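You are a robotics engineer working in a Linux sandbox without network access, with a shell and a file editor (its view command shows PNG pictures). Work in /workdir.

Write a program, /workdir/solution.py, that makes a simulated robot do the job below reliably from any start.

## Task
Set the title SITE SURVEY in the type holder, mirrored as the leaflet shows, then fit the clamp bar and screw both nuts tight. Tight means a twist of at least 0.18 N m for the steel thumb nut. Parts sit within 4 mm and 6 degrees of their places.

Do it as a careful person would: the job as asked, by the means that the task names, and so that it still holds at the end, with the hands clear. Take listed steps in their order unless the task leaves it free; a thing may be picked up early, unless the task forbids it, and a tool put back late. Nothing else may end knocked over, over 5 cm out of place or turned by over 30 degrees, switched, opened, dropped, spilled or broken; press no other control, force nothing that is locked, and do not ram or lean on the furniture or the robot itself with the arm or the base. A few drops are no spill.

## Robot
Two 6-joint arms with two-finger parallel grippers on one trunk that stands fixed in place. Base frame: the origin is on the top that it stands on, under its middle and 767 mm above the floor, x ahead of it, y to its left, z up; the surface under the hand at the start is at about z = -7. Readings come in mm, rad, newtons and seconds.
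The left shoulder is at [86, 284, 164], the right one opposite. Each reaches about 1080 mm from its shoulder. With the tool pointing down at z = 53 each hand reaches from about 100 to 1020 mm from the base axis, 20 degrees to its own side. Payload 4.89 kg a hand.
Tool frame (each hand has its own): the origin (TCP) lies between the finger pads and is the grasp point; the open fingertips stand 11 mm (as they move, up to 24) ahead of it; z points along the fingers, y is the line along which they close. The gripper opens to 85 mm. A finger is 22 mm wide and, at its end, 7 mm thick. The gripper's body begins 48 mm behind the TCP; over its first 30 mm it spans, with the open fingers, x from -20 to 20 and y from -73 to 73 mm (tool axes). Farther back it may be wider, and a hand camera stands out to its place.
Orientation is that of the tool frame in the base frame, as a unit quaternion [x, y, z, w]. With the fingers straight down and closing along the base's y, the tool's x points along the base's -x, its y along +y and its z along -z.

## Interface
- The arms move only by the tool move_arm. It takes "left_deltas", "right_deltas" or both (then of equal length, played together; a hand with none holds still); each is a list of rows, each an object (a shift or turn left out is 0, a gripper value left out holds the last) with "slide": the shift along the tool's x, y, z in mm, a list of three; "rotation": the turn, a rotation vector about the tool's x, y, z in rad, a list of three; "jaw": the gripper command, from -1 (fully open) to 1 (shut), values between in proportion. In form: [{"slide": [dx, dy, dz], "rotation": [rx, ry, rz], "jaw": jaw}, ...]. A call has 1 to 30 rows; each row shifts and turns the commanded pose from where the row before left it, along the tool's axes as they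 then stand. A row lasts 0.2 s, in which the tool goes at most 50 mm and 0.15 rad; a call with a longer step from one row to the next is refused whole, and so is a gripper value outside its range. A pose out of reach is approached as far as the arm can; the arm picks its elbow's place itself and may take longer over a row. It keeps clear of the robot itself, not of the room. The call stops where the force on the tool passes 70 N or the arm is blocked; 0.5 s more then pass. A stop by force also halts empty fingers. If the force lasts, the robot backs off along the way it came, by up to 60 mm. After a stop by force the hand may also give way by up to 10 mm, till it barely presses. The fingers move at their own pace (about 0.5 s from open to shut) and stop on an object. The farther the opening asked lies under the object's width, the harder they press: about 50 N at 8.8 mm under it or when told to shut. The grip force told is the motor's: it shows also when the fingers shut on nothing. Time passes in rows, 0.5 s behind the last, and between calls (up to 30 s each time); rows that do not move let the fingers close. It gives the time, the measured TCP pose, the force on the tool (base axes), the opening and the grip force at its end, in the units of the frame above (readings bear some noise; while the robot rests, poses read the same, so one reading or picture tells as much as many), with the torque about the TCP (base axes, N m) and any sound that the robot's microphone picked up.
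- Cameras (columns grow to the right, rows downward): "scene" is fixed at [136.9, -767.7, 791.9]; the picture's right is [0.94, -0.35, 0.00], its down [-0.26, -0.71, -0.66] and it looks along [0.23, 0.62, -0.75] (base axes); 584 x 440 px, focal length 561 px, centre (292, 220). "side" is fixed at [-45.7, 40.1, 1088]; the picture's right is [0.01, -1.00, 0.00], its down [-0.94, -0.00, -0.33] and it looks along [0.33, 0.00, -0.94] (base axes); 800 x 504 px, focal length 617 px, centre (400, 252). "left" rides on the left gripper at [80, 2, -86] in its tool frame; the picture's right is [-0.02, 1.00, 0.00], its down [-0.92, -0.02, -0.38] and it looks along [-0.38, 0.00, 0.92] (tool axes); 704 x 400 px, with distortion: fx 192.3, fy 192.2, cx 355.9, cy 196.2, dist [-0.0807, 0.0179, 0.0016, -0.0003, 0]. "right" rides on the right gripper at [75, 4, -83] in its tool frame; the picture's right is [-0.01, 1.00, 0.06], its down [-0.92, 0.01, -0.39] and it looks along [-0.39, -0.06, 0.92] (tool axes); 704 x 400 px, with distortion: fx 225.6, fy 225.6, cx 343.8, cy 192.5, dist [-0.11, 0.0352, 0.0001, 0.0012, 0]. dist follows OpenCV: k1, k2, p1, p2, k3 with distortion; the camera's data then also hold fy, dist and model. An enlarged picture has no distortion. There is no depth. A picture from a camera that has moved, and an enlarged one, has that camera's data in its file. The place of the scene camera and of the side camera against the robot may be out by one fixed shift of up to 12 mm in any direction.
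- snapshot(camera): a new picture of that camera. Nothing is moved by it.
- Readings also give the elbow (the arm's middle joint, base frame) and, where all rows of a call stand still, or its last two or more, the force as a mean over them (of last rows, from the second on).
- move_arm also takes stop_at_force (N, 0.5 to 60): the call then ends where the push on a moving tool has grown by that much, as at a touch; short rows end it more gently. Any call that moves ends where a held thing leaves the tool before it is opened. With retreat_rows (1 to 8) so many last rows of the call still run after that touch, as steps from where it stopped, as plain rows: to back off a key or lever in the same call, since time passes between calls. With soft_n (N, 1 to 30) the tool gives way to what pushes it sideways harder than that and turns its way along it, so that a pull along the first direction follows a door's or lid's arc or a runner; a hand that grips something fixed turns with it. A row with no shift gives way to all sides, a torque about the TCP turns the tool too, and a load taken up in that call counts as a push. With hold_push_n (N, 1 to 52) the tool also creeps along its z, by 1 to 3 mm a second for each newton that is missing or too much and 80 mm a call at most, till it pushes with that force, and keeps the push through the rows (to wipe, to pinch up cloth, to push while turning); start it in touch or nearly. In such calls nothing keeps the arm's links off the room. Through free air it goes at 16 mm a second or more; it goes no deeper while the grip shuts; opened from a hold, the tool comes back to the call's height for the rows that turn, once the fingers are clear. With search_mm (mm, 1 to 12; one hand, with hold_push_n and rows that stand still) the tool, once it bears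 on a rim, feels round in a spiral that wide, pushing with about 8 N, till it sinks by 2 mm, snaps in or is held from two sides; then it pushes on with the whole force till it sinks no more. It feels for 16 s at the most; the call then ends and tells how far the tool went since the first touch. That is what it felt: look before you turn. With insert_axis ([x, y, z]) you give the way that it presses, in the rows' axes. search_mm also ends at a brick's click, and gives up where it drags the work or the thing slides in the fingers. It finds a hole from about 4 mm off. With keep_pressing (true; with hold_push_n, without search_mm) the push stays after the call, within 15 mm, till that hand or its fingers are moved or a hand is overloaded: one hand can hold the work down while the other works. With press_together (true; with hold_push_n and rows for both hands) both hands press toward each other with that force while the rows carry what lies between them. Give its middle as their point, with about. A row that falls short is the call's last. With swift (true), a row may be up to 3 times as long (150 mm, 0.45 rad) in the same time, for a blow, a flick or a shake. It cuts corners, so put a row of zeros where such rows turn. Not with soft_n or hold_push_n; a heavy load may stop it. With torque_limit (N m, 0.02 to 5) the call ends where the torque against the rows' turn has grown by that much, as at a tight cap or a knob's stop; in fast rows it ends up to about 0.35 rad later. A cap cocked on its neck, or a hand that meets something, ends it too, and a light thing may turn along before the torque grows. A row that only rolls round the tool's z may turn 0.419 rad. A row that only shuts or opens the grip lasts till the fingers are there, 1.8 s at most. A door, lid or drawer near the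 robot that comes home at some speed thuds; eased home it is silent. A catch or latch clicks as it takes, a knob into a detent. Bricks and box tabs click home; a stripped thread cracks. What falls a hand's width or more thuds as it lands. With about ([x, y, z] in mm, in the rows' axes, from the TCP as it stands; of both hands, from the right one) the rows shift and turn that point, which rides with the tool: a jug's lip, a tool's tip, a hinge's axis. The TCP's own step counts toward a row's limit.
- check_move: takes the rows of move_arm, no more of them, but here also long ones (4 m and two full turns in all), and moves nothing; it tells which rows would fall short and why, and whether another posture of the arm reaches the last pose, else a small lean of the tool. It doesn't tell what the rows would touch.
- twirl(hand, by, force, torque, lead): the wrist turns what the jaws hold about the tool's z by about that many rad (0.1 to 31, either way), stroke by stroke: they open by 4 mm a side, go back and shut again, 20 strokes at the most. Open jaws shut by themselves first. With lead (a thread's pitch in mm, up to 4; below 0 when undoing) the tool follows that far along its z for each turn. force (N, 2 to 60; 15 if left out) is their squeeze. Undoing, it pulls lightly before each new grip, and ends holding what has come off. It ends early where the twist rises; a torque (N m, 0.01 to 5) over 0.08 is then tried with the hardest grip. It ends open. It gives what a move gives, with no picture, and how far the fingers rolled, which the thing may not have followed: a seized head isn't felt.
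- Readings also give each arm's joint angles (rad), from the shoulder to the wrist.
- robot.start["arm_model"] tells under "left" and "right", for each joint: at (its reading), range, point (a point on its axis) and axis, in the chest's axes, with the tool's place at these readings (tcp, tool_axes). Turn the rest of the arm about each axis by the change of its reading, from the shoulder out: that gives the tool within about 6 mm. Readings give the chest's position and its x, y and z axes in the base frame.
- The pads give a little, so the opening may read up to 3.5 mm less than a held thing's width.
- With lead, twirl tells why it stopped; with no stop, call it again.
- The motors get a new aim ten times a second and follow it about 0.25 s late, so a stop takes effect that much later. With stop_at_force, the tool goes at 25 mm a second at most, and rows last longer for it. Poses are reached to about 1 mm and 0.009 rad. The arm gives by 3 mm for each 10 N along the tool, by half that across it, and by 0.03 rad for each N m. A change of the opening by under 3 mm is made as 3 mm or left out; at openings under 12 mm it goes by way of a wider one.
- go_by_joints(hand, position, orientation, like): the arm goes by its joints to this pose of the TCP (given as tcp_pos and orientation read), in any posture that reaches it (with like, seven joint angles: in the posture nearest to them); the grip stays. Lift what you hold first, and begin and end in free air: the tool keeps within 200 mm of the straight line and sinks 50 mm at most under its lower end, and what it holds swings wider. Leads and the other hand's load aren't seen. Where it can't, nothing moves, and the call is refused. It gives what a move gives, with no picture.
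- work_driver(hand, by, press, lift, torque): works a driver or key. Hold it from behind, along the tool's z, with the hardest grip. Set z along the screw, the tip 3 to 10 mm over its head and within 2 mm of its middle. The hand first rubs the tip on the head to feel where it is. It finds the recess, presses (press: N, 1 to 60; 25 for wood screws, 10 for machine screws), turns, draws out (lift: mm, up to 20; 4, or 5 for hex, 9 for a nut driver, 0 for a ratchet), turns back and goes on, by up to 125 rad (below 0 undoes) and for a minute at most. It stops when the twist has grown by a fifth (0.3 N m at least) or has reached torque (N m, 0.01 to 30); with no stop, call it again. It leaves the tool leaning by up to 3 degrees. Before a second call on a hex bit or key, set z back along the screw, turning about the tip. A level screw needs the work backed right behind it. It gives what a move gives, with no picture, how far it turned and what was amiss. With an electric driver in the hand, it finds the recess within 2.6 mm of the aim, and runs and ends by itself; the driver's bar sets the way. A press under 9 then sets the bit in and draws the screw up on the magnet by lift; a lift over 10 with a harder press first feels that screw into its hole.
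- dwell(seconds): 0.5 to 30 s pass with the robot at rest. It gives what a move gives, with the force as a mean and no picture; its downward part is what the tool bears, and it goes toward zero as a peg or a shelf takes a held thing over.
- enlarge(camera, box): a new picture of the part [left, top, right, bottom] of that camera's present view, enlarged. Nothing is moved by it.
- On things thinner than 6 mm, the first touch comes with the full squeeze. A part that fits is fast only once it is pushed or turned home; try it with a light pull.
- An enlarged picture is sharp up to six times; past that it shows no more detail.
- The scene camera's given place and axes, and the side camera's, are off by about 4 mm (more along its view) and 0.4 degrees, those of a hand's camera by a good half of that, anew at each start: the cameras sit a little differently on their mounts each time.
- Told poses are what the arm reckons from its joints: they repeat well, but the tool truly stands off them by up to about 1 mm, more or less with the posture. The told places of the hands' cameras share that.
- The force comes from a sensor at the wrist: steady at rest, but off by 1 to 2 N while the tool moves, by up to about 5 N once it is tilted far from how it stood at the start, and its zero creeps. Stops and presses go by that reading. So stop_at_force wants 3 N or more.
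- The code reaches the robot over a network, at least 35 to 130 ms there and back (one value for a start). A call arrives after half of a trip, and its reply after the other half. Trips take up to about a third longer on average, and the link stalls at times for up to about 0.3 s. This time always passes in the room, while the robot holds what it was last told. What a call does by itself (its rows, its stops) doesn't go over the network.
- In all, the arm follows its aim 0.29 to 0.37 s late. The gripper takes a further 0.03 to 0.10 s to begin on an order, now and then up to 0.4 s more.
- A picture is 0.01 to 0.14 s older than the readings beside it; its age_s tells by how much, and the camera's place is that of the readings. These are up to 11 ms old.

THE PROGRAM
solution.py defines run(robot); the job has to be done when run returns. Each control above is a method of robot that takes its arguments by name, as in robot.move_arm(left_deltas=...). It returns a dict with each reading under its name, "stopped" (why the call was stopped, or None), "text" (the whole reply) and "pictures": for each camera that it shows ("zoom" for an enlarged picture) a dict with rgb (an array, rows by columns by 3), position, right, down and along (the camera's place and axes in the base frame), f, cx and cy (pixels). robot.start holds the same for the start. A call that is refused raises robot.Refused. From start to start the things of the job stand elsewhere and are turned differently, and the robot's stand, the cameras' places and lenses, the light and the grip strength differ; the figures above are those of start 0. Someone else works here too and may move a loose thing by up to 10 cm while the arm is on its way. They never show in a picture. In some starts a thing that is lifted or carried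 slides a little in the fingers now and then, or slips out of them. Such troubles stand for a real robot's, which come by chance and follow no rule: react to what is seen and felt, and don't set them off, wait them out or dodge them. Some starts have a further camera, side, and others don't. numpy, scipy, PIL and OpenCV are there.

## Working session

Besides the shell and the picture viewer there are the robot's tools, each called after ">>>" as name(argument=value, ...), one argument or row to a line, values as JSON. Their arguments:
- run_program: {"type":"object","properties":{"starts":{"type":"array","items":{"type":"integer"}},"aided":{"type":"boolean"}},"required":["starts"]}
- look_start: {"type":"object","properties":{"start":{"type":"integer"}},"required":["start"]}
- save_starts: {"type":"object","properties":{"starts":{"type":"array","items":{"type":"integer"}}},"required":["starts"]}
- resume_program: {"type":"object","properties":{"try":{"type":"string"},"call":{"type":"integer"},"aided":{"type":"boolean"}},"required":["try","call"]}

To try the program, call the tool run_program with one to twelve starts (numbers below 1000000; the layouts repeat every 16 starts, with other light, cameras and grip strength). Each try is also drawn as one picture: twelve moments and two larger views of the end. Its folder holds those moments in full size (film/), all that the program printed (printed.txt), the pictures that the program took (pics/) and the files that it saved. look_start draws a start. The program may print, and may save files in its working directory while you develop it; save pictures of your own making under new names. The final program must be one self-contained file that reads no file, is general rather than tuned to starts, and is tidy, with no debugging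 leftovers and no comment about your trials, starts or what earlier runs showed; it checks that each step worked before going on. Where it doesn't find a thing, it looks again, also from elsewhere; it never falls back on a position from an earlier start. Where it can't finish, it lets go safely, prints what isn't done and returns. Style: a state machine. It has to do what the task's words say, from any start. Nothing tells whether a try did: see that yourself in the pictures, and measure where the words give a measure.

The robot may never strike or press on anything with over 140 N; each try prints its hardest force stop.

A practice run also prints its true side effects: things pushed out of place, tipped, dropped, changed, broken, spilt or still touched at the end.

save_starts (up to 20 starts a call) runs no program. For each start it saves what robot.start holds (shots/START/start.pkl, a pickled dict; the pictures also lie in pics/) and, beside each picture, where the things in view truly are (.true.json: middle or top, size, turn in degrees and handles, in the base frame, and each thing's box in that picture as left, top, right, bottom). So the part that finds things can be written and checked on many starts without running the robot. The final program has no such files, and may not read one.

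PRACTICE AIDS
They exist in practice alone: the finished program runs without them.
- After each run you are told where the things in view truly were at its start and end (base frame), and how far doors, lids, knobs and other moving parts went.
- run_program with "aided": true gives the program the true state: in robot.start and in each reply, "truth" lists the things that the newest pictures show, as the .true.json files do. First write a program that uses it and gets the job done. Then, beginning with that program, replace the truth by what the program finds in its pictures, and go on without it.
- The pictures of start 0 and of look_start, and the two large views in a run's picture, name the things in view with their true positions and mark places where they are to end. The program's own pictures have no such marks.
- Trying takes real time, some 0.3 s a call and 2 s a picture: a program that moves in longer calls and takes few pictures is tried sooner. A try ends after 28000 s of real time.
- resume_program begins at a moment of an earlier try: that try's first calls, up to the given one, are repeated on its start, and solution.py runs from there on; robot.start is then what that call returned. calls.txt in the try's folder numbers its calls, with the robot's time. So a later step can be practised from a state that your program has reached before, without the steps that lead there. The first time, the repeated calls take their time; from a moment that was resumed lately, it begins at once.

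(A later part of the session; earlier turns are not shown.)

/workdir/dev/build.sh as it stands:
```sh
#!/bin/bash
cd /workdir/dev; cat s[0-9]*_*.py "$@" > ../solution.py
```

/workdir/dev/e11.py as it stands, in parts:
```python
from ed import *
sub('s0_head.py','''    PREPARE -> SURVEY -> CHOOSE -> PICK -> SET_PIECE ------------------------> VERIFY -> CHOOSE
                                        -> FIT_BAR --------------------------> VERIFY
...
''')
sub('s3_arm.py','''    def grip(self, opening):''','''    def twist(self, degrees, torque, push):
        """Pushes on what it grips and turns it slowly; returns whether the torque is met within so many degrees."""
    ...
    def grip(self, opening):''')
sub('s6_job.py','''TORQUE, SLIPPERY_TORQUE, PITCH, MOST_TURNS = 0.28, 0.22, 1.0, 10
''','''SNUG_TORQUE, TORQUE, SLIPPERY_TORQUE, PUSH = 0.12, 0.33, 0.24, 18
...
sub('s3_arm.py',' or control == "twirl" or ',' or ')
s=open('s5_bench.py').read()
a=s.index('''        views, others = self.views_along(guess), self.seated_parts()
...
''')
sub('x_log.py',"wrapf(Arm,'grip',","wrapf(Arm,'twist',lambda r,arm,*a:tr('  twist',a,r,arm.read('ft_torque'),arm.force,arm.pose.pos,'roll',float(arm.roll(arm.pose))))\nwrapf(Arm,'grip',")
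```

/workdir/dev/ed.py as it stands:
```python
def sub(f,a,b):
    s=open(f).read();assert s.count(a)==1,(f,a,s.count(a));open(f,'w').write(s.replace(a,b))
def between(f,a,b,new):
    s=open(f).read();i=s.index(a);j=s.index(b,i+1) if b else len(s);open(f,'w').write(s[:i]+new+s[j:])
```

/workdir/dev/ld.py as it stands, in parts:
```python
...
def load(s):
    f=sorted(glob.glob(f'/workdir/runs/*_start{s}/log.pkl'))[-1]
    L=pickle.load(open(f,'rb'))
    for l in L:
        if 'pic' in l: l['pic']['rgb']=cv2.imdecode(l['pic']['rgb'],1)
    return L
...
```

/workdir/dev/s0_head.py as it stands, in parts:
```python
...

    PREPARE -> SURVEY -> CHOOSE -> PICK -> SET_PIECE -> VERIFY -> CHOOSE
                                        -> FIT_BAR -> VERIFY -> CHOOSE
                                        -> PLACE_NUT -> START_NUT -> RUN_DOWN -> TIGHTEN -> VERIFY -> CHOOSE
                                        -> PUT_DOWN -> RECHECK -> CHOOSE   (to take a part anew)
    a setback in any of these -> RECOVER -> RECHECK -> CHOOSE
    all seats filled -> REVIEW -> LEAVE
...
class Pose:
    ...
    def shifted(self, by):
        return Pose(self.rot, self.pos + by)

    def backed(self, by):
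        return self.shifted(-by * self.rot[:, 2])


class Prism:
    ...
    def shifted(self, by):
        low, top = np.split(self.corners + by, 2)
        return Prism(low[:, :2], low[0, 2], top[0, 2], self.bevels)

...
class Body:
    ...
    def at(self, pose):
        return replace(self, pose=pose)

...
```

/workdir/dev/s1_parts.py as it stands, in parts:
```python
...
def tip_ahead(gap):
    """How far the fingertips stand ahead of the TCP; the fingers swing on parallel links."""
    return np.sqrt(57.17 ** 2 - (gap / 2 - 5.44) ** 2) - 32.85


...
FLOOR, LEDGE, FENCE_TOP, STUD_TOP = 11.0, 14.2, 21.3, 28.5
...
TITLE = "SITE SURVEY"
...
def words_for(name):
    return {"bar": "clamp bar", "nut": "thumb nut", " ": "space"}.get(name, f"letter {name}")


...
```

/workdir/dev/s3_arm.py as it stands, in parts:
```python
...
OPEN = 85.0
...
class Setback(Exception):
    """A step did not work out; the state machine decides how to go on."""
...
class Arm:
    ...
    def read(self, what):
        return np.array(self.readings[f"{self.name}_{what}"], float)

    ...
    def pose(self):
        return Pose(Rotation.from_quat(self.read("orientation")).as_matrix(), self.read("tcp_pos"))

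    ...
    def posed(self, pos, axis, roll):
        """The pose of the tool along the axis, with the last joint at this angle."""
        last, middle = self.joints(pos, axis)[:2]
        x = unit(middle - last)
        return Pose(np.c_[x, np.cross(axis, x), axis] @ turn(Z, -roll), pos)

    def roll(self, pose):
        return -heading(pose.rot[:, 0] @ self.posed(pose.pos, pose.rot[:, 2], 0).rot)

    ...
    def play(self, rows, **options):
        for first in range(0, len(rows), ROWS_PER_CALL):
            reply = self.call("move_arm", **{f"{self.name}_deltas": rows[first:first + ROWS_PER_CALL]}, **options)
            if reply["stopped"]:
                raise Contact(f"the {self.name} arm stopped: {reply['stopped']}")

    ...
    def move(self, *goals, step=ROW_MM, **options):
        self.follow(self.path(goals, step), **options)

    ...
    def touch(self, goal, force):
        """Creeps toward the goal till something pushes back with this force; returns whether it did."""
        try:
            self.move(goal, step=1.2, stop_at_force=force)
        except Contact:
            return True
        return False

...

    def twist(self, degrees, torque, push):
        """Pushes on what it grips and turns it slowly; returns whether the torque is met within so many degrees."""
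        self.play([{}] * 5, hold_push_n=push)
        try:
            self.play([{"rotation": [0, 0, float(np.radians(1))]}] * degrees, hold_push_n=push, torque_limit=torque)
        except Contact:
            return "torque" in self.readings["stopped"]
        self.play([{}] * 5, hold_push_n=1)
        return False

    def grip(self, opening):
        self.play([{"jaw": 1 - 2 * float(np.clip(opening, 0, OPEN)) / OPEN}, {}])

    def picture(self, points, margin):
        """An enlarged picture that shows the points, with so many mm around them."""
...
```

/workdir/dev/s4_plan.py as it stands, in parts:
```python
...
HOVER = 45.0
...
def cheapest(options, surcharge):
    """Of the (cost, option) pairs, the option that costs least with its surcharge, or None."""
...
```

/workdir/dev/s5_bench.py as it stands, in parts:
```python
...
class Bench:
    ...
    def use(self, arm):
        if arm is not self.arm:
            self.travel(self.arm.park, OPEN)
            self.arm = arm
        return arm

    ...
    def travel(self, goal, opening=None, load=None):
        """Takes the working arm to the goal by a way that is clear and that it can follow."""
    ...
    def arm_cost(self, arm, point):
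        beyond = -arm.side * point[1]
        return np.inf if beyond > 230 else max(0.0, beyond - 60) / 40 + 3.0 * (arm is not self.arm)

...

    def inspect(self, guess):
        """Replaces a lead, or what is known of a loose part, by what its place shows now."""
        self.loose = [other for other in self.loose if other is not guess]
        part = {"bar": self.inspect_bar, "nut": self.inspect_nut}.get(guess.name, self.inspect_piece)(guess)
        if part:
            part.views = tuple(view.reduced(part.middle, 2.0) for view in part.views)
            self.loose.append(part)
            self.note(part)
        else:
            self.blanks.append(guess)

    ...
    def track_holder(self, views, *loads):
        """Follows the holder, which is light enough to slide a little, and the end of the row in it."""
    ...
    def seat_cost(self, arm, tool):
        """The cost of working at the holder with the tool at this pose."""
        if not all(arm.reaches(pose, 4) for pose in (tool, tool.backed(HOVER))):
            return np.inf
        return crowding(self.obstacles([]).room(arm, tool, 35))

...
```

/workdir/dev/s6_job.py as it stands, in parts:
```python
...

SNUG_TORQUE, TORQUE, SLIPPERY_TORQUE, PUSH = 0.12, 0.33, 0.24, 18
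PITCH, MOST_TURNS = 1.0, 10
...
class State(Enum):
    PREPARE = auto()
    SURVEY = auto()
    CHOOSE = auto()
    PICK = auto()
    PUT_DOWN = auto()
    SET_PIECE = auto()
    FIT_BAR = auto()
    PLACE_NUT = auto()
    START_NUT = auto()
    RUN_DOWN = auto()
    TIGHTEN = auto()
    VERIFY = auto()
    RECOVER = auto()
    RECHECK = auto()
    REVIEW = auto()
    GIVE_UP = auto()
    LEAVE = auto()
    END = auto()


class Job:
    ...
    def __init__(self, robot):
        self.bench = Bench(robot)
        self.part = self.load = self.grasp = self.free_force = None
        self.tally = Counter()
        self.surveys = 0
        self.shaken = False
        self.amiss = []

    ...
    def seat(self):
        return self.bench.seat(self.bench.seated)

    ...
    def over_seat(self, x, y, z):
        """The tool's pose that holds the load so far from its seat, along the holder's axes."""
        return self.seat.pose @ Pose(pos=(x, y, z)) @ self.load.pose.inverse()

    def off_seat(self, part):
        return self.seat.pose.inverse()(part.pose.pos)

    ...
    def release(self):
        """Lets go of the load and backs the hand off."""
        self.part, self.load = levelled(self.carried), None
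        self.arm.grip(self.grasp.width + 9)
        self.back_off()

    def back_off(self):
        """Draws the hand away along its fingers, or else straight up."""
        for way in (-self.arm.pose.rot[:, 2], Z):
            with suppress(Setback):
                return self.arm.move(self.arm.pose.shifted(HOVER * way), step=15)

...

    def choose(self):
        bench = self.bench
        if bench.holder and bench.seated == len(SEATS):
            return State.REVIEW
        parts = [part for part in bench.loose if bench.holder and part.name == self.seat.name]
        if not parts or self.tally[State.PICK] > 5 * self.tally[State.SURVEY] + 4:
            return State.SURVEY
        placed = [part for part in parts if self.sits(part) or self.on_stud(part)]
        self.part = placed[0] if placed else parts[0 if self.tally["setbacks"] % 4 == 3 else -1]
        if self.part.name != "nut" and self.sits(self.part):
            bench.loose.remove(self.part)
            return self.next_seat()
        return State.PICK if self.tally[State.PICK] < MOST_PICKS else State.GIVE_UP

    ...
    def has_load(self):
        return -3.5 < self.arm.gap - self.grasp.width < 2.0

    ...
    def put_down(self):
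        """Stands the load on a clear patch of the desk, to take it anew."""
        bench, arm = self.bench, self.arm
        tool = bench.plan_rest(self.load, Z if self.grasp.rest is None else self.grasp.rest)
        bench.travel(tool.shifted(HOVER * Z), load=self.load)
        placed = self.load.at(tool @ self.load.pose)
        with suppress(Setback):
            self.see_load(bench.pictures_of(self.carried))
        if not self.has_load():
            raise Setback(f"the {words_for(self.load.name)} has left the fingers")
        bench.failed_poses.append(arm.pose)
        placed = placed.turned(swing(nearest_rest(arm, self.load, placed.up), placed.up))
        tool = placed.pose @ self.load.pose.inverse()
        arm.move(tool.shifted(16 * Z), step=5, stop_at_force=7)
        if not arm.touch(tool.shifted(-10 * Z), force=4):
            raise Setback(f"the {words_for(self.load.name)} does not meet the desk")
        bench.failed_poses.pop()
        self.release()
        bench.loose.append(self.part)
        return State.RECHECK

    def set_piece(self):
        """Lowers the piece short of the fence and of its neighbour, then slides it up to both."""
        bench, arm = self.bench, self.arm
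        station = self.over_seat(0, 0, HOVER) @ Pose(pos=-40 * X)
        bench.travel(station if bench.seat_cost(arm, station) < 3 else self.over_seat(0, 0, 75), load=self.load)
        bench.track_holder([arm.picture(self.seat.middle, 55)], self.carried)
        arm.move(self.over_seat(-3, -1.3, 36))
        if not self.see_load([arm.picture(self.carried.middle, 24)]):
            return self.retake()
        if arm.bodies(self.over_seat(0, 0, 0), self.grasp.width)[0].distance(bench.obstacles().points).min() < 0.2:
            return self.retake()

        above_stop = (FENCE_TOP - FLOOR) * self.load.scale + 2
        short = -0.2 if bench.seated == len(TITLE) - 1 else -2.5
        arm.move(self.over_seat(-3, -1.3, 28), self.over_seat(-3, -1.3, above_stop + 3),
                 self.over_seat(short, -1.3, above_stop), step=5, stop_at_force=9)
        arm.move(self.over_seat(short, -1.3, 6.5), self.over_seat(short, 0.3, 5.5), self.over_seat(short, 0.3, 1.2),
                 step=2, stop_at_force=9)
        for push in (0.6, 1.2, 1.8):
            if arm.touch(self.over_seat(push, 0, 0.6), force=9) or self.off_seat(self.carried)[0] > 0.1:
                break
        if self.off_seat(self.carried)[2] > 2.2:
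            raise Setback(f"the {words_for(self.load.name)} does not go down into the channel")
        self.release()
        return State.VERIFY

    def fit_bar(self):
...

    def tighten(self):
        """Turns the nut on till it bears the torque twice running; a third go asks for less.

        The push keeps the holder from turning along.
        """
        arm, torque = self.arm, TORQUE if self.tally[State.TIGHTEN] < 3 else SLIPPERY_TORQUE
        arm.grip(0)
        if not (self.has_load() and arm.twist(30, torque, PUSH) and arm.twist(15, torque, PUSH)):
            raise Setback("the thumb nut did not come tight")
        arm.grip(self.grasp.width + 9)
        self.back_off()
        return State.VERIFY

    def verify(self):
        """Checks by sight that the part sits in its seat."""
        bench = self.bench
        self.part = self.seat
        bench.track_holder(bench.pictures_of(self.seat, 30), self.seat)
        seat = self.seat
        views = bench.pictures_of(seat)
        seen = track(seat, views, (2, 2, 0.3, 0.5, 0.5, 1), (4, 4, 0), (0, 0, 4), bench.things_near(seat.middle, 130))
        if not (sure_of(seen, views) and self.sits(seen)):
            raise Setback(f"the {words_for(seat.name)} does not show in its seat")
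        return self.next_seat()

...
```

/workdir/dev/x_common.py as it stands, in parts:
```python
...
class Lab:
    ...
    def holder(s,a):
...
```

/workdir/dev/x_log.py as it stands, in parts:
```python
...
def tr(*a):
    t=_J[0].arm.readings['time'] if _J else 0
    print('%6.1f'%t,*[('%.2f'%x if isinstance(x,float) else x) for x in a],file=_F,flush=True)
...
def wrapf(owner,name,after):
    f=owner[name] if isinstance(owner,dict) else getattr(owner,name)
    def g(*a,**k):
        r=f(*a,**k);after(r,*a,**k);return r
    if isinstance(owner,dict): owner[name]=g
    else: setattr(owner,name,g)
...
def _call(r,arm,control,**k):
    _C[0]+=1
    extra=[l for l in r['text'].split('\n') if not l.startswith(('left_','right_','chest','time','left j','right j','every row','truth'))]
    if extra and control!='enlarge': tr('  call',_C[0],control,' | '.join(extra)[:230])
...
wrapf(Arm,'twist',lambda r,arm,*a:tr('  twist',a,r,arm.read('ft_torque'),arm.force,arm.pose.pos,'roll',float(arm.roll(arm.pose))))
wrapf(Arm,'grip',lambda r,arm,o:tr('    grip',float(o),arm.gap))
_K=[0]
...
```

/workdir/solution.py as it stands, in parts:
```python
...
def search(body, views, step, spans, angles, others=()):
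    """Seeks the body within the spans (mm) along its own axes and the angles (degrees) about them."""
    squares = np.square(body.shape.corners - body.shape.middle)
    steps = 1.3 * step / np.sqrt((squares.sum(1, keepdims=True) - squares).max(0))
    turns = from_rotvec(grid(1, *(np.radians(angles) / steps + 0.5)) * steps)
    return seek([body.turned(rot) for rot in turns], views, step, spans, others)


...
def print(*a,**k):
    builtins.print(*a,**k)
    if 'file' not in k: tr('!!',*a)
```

```bash
cd /workdir/dev && cat > e12.py <<'EOF'
from ed import *
between('s3_arm.py','    def twist(self,','    def grip(self,','''    def twist(self, degrees, torque, push):
        """Grips, pushes and turns in small steps; returns whether the torque was read twice within so many degrees."""
        zero, count = self.read("ft_torque")[2], 0
        self.grip(0)
        self.play([{}] * 5, hold_push_n=push)
        while degrees > 0 and count < 2:
            self.play([{"rotation": [0, 0, float(np.radians(2))]}])
            count += int(self.read("ft_torque")[2] - zero > torque)
            degrees -= 2
        self.play([{}] * 5, hold_push_n=1)
        return count == 2

''')
between('s6_job.py','    def tighten(self)','    def verify(self)','''    def tighten(self):
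        """Turns the nut tight under a push, which keeps the holder from turning along; a third go asks for less."""
        tight = self.arm.twist(40, TORQUE if self.tally[State.TIGHTEN] < 3 else SLIPPERY_TORQUE, push=18)
        if not (tight and self.has_load()):
            raise Setback("the thumb nut did not come tight")
        self.arm.grip(self.grasp.width + 9)
        self.back_off()
        return State.VERIFY

''')
sub('s6_job.py','SNUG_TORQUE, TORQUE, SLIPPERY_TORQUE, PUSH = 0.12, 0.33, 0.24, 18','SNUG_TORQUE, TORQUE, SLIPPERY_TORQUE = 0.12, 0.3, 0.22')
sub('s6_job.py','''    CHOOSE = auto()
''','''    FEEL = auto()
    CHOOSE = auto()
''')
sub('s6_job.py','''    def choose(self):
        bench = self.bench
''','''    def feel(self):
        self.bench.feel_holder()
        self.felt = True
        return State.CHOOSE

    def choose(self):
        bench = self.bench
        if bench.holder and not (self.felt or bench.seated) and self.tally[State.FEEL] < 3:
            return State.FEEL
''')
sub('s6_job.py','self.shaken = False\n        self.amiss','self.felt = self.shaken = False\n        self.amiss')
sub('s5_bench.py','''    def inspect(self, guess):''','''    def feel_holder(self):
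        """Touches the holder's ledge with the shut fingers, which tells its height better than the cameras do."""
        pos = self.seat(len(TITLE)).pose.pos + tip_ahead(0) * Z
        options = [(self.arm_cost(arm, pos) + abs(roll - arm.roll(arm.pose)) / 200, (arm, arm.posed(pos, -Z, roll)))
                   for arm in self.arms for roll in range(-150, 151, 30)]
        choice = cheapest(options, lambda option: self.seat_cost(*option))
        if choice is None:
            raise Setback("no hand gets at the holder")
        arm, tool = self.use(choice[0]), choice[1]
        self.travel(tool.backed(HOVER), OPEN)
        self.track_holder([arm.picture(self.holder.middle, 110)])
        arm.move(tool.backed(7), step=5, opening=0, stop_at_force=7)
        met = arm.touch(tool.backed(-6), force=4)
        rise = arm.pose.pos[2] - pos[2]
        arm.move(tool.backed(HOVER), step=15, opening=OPEN)
        if not met or abs(rise) > 4.5:
            raise Setback("the holder is not as high as it looks")
        self.holder = self.holder.at(self.holder.pose.shifted(rise * Z))
        self.desk += rise

    def inspect(self, guess):''')
between('s6_job.py','''        above_stop = (FENCE_TOP''','''        self.release()
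        return State.VERIFY

    def fit_bar''','''        above_stop = (FENCE_TOP - FLOOR) * self.load.scale + 2
        wide = -3.5 * min(self.tally[State.SET_PIECE], 4)
        short = -0.2 if bench.seated == len(TITLE) - 1 else wide + 0.5
        arm.move(self.over_seat(wide, -1.3, 28), self.over_seat(wide, -1.3, above_stop + 3),
                 self.over_seat(short, -1.3, above_stop), step=5, stop_at_force=9)
        arm.move(self.over_seat(short, -1.3, 6.5), self.over_seat(short, 0.3, 5.5), self.over_seat(short, 0.3, 1.2),
                 step=2, stop_at_force=9)
        for push in (0.6, 1.2, 1.8):
            if arm.touch(self.over_seat(push, 0, 0.6), force=9) or self.off_seat(self.carried)[0] > 0.1:
                break
        if self.off_seat(self.carried)[2] > 2.2:
            arm.move(self.over_seat(-1.5, 0, 5), step=2)
            raise Setback(f"the {words_for(self.load.name)} does not go down into the channel")
''')
sub('s0_head.py','''    PREPARE -> SURVEY -> CHOOSE -> PICK -> SET_PIECE -> VERIFY -> CHOOSE
                                        -> FIT_BAR -> VERIFY -> CHOOSE
                                        -> PLACE_NUT -> START_NUT -> RUN_DOWN -> TIGHTEN -> VERIFY -> CHOOSE
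                                        -> PUT_DOWN -> RECHECK -> CHOOSE   (to take a part anew)
''','''    PREPARE -> SURVEY -> CHOOSE -> FEEL -> CHOOSE
    CHOOSE -> PICK -> SET_PIECE -> VERIFY -> CHOOSE
                   -> FIT_BAR -> VERIFY -> CHOOSE
                   -> PLACE_NUT -> START_NUT -> RUN_DOWN -> TIGHTEN -> VERIFY -> CHOOSE
                   -> PUT_DOWN -> RECHECK -> CHOOSE   (to take a part anew)
''')
sub('x_log.py',"wrapf(Arm,'grip',","wrapf(Arm,'play',lambda r,arm,rows,**k:tr('    tq',float(arm.read('ft_torque')[2]),arm.force) if sys._getframe(2).f_code.co_name=='twist' else 0)\nwrapf(Arm,'grip',")
sub('x_log.py',"'every row',","'every row','stops so far',")
EOF
python3 e12.py && ./build.sh x_log.py; sed -n '/^def cheapest/,/^def /p;/^def crowding/,/^def /p;/^def seating_holds/,/^def /p' s4_plan.py; sed -n '770,777p' ../runs/030_start1042/calls.txt | cut -c1-200
```

```text
def crowding(room):
    """The cost of working with so little room."""
    return 10 * np.exp(-room / 4) if room > -1 else np.inf


def cheapest(options, surcharge):
def cheapest(options, surcharge):
    """Of the (cost, option) pairs, the option that costs least with its surcharge, or None."""
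    best, least = None, np.inf
    for cost, option in sorted(options, key=lambda pair: pair[0]):
        if cost >= least - 0.1:
            break
        cost += surcharge(option)
        if cost < least:
            best, least = option, cost
    return best


@dataclass
class Grasp:
    """A way to take a part. hold is the tool's pose in the part's frame.

    rest is None if the part can go to its seat like this. Otherwise it is put down on the way,
    with the axis rest pointing up, and taken anew.
    """

    arm: Arm
    part: Body
    hold: Pose
    width: float
    opening: float
    rest: np.ndarray = None

    @property
    def tool(self):
        return self.part.pose @ self.hold


def variants(part):
def seating_holds(part):
    """The holds with which the fingers clear the holder and what is on it, and the width between them.

    A piece is held with the pads' edges just short of the side that meets its neighbour.
    """
    scale = part.scale
    if part.name == "nut":
        width, yaws, tip = 2 * NUT_RADIUS, (0,), (0, 0, 4.2)
    elif part.name == "bar":
        width, yaws, tip = 2 * KNOB_RADIUS, (-90, 90), (0, -2, BAR_THICKNESS * scale + 2)
    else:
        width, yaws, tip = DEPTH, (0, 180), (WIDTHS[part.name] * scale / 2 - 12.4, 0, (FENCE_TOP - FLOOR) * scale + 2.3)
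    width *= scale
    return [Pose(upright(yaw), tip).backed(tip_ahead(width)) for yaw in yaws], width


def handle_of(part):
770 1108.3 s move_arm
771 1108.4 s enlarge
772 1110.6 s move_arm
773 1111.9 s move_arm
774 1115.9 s move_arm
775 1117.0 s move_arm
776 1117.8 s move_arm
777 1118.9 s move_arm
```

```bash
cd /workdir && cat > dev/x6.py <<'EOF'
import numpy as np
from scipy.spatial.transform import Rotation as R
def run(robot):
    s=robot.start;h='right';p0=np.array(s[h+'_tcp_pos']);last=[s]
    def mv(rows,**k):
        last[0]=robot.move_arm(**{h+'_deltas':rows},**k);return last[0][h+'_force'][2]
    def state():
        T=robot.snapshot(camera=h)['truth']
        n=min((t for t in T if 'nut' in t['name']),key=lambda t:np.linalg.norm(np.subtract(t['centre'],p0)));H=[t for t in T if 'holder' in t['name']][0]
        return n['centre'],n.get('tilt'),'H',H['centre'][:2],H['yaw']
    def info(): 
        r=last[0];return (r['stopped'] or '')[30:75],r[h+'_force'],np.round(r[h+'_tcp_pos']-p0,1),r[h+'_grasp_force']
    def home(d=(0,0,0)):
        e=R.from_quat(last[0][h+'_orientation']).inv().apply(p0+d-last[0][h+'_tcp_pos']);mv([{'slide':e.tolist()}])
    print(*state(),*info())
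    for i in range(10):
        if i==5: mv([{'jaw':1-2*19.5/85},{}])
        mv([{'slide':[0,0,1.06]}]*8,stop_at_force=3.5);a=info()
        mv([{'slide':[0,0,-2]}]*2);f=last[0][h+'_force'][2]
        print(i,*a,'pull',f,*state())
        if f<-3:
            mv([{'rotation':[0,0,-.1]}]*5);print(' undo',*info());home((0,0,3));mv([{'rotation':[0,0,.1]}]*5)
        home((0,0,3));home()
EOF
cp dev/x6.py solution.py
```

```text
(no output)
```

>>> resume_program(
  try="030_start1042",
  call=772,
  aided=true,
)

```text
start 1042: the program ran to its end; ended at 1156 s after 52 calls; force stops 0; side effects: th nut2 is still touched; picture: runs/032_start1042/film.png
truly, at the start (base frame, mm): type holder middle [369.0, -101.0, 7.0], turned 176.0 degrees; brass letter s middle [307.0, 337.0, 11.0], turned -84.0 degrees; brass letter i middle [481.0, -230.0, 11.0], turned -85.0 degrees; brass letter t middle [459.0, 241.0, 5.0], turned -43.0 degrees; brass letter e middle [290.0, 129.0, 11.0], turned 107.0 degrees; brass space middle [393.0, -200.0, 9.0], turned 51.0 degrees; brass letter s middle [472.0, 183.0, 5.0], turned -20.0 degrees; brass letter u middle [205.0, 97.0, 2.0], turned 51.0 degrees; brass letter r middle [188.0, -256.0, 5.0], turned -143.0 degrees; brass letter v middle [163.0, 154.0, 5.0], turned -121.0 degrees; brass letter e middle [345.0, -247.0, 11.0], turned -30.0 degrees; brass letter y middle [326.0, 198.0, 11.0], turned 79.0 degrees; clamp bar middle [346.0, -420.0, 8.0], turned 120.0 degrees; steel thumb nut middle [290.0, -215.0, 5.0], turned -40.0 degrees; steel thumb nut middle [464.0, -295.0, 5.0], turned 108.0 degrees; brass letter l middle [446.0, -229.0, 12.0], turned -95.0 degrees
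truly, at the end (base frame, mm): type holder middle [365.0, -101.0, 7.0], turned 176.0 degrees; brass letter s middle [293.0, -104.0, 15.0], turned 176.0 degrees; brass letter i middle [304.0, -105.0, 15.0], turned 176.0 degrees; brass letter t middle [316.0, -106.0, 15.0], turned 176.0 degrees; brass letter e middle [415.0, -113.0, 15.0], turned 176.0 degrees; brass space middle [342.0, -108.0, 14.0], turned -4.0 degrees; brass letter s middle [353.0, -109.0, 15.0], turned 176.0 degrees; brass letter u middle [368.0, -110.0, 15.0], turned 176.0 degrees; brass letter r middle [383.0, -111.0, 15.0], turned 176.0 degrees; brass letter v middle [399.0, -112.0, 15.0], turned 176.0 degrees; brass letter e middle [330.0, -107.0, 15.0], turned 176.0 degrees; brass letter y middle [431.0, -114.0, 15.0], turned 176.0 degrees; clamp bar middle [366.0, -87.0, 16.0], turned 176.0 degrees; steel thumb nut middle [260.0, -80.0, 20.0], turned -161.0 degrees; steel thumb nut middle [472.0, -95.0, 30.0], turned 127.0 degrees; brass letter l middle [446.0, -229.0, 12.0], turned -95.0 degrees
truly, parts that move: old report foot prong turns from 0 (shut) to 90 (open) degrees: 90 at the start, 90 to 90 on the way, 90 at the end
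[472.0, -95.0, 30.0] 0 H [366.0, -102.0] 176.0  [-0.8, 0.0, -0.4] [0. 0. 0.] 76.5
0  the force on the tool changed by as much as  [0.7, 0.1, -3.3] [ 0.1 -0.3 -3.8] 76.8 pull -0.9 [473.0, -95.0, 30.0] 0 H [365.0, -102.0] 176.0
1  the force on the tool changed by as much as  [1.1, 2.5, -3.9] [-0.5  0.4 -3.8] 76.9 pull -0.4 [472.0, -95.0, 30.0] 0 H [365.0, -102.0] 176.0
2  the force on the tool changed by as much as  [0.7, -2.3, -0.9] [ 0.2 -1.2 -1.9] 76.8 pull -0.9 [472.0, -96.0, 32.0] 0 H [365.0, -103.0] 176.0
3  the force on the tool changed by as much as  [0.4, 0.6, -3.6] [ 0.   0.3 -4. ] 77.3 pull -0.5 [472.0, -95.0, 31.0] 0 H [365.0, -102.0] 176.0
4  the force on the tool changed by as much as  [-2.8, 1.0, -1.5] [-1.7 -0.3 -3.6] 76.8 pull -0.9 [472.0, -96.0, 31.0] 1 H [363.0, -102.0] 176.0
5  the force on the tool changed by as much as  [-0.3, 0.3, 0.0] [ 0.6  0.4 -3.5] 26.4 pull -0.8 [473.0, -95.0, 30.0] 1 H [363.0, -102.0] 176.0
6  the force on the tool changed by as much as  [-1.8, -0.3, -0.1] [-0.8 -0.8 -3.7] 26.4 pull -0.7 [473.0, -96.0, 30.0] 0 H [364.0, -102.0] 176.0
7  the force on the tool changed by as much as  [0.6, 0.1, -3.1] [-0.8 -0.5 -3.8] 26.0 pull -1.3 [471.0, -96.0, 30.0] 0 H [364.0, -102.0] 176.0
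8  the force on the tool changed by as much as  [-1.1, -1.0, 0.4] [-0.3 -0.7 -3.8] 26.9 pull -0.9 [472.0, -96.0, 31.0] 0 H [365.0, -102.0] 176.0
9  the force on the tool changed by as much as  [-0.6, 0.0, -2.8] [-0.2 -0.3 -4. ] 26.7 pull -0.6 [472.0, -95.0, 30.0] 0 H [365.0, -101.0] 176.0
```

```bash
cd /workdir && cat > dev/x6.py <<'EOF'
import numpy as np,re
from scipy.spatial.transform import Rotation as R
def run(robot):
    s=robot.start;h='right';p0=np.array(s[h+'_tcp_pos']);last=[s];R0=R.from_quat(s[h+'_orientation']);spikes=[]
    def mv(rows,**k):
        r=last[0]=robot.move_arm(**{h+'_deltas':rows},**k)
        m=re.search(r'limit at (\d+) N',r['stopped'] or '')
        if m: spikes.append(m.group(1))
        return r[h+'_force'][2]
    def pos(): return np.array(last[0][h+'_tcp_pos'])
    def home(d=(0,0,0)):
        Rn=R.from_quat(last[0][h+'_orientation']);e=Rn.inv().apply(p0+d-pos());w=(Rn.inv()*R0).as_rotvec();n=int(np.linalg.norm(w)/.14)+1
        mv([{'slide':e.tolist()}]+[{'rotation':(w/n).tolist()}]*n)
    out={10.2:[],19.5:[]}
    for i in range(80):
        g=(10.2,19.5)[i%2];mv([{'jaw':1-2*g/85},{}]);free=last[0][h+'_force'][2];del spikes[:]
        if last[0][h+'_finger_gap']<20.5: print('lost',i);break
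        mv([{'slide':[0,0,1.06]}]*8,stop_at_force=3.5);z=(pos()-p0)[2]
        mv([{'rotation':[0,0,.14]}]*8,hold_push_n=5)
        f=free-mv([{'slide':[0,0,-2.5]}]*2);mv([{'slide':[0,0,3.5]}])
        mv([{'rotation':[0,0,-.14]}]*8,hold_push_n=2)
        if f>2: p0[:2]=pos()[:2]
        mv([{'rotation':[0,0,-.14],'slide':[0,0,-.5]}]*6)
        home((0,0,3));stuck=last[0][h+'_force'][2]<-4
        out[g].append('%.0f/%.0f%s'%(-z,f,''.join('!'+x for x in spikes)))
        if stuck: print('stuck',i);break
        home()
    for g in out: print(g,*out[g])
    print(p0)
EOF
cp dev/x6.py solution.py
```

```text
(no output)
```

>>> resume_program(
  try="030_start1042",
  call=772,
)

```text
start 1042: the program ran to its end; ended at 2267 s after 720 calls; force stops 0; side effects: th nut2 is still touched; picture: runs/033_start1042/film.png
truly, at the start (base frame, mm): type holder middle [369.0, -101.0, 7.0], turned 176.0 degrees; brass letter s middle [307.0, 337.0, 11.0], turned -84.0 degrees; brass letter i middle [481.0, -230.0, 11.0], turned -85.0 degrees; brass letter t middle [459.0, 241.0, 5.0], turned -43.0 degrees; brass letter e middle [290.0, 129.0, 11.0], turned 107.0 degrees; brass space middle [393.0, -200.0, 9.0], turned 51.0 degrees; brass letter s middle [472.0, 183.0, 5.0], turned -20.0 degrees; brass letter u middle [205.0, 97.0, 2.0], turned 51.0 degrees; brass letter r middle [188.0, -256.0, 5.0], turned -143.0 degrees; brass letter v middle [163.0, 154.0, 5.0], turned -121.0 degrees; brass letter e middle [345.0, -247.0, 11.0], turned -30.0 degrees; brass letter y middle [326.0, 198.0, 11.0], turned 79.0 degrees; clamp bar middle [346.0, -420.0, 8.0], turned 120.0 degrees; steel thumb nut middle [290.0, -215.0, 5.0], turned -40.0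 degrees; steel thumb nut middle [464.0, -295.0, 5.0], turned 108.0 degrees; brass letter l middle [446.0, -229.0, 12.0], turned -95.0 degrees
truly, at the end (base frame, mm): type holder middle [367.0, -90.0, 7.0], turned -177.0 degrees; brass letter s middle [298.0, -101.0, 15.0], turned -177.0 degrees; brass letter i middle [309.0, -100.0, 15.0], turned -177.0 degrees; brass letter t middle [321.0, -99.0, 15.0], turned -178.0 degrees; brass letter e middle [420.0, -95.0, 15.0], turned -177.0 degrees; brass space middle [347.0, -98.0, 14.0], turned 2.0 degrees; brass letter s middle [358.0, -98.0, 15.0], turned -178.0 degrees; brass letter u middle [372.0, -97.0, 15.0], turned -177.0 degrees; brass letter r middle [388.0, -96.0, 15.0], turned -177.0 degrees; brass letter v middle [404.0, -95.0, 15.0], turned -177.0 degrees; brass letter e middle [335.0, -99.0, 15.0], turned -178.0 degrees; brass letter y middle [435.0, -94.0, 15.0], turned -177.0 degrees; clamp bar middle [366.0, -76.0, 16.0], turned -177.0 degrees; steel thumb nut middle [260.0, -81.0, 20.0], turned -153.0 degrees; steel thumb nut middle [472.0, -70.0, 30.0], turned 116.0 degrees; type leaflet middle [635.0, -50.0, 130.0], turned -93.0 degrees
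10.2 4/8 4/8 4/9 4/7 4/9 4/9 4/9 4/8 4/9 4/8 4/8 4/8 4/7 4/7 4/4 4/6 4/7 4/4 4/5 4/8 4/7 4/8 4/6 4/7 4/6 4/6 4/7 4/8 4/8 4/8 4/4 4/4 4/5 4/8 4/8 4/8 4/7 4/7 4/7 4/8
19.5 4/8 4/8 4/8 4/8 4/8 4/8 4/7 4/8 4/8 4/8 4/7 4/8 4/5 4/4 4/7 4/8 4/8 4/7 4/7 4/7 4/8 4/7 4/8 4/4 4/4 4/8 4/7 4/9 4/8 4/4 4/4 4/8 4/5 4/7 4/8 4/8 4/4 4/4 4/6 4/8
[473.9 -69.2  53.5]
```

```bash
cd /workdir/dev && ./build.sh && python3 lint.py | grep -v "unused def\|layer"; ./build.sh x_log.py; rm -rf ../runs/01[6-9]_*/v ../runs/020_*/v; grep -n "def feel" ../solution.py
```

```text
2197 lines
1553:    def feel_holder(self):
1892:    def feel(self):
```

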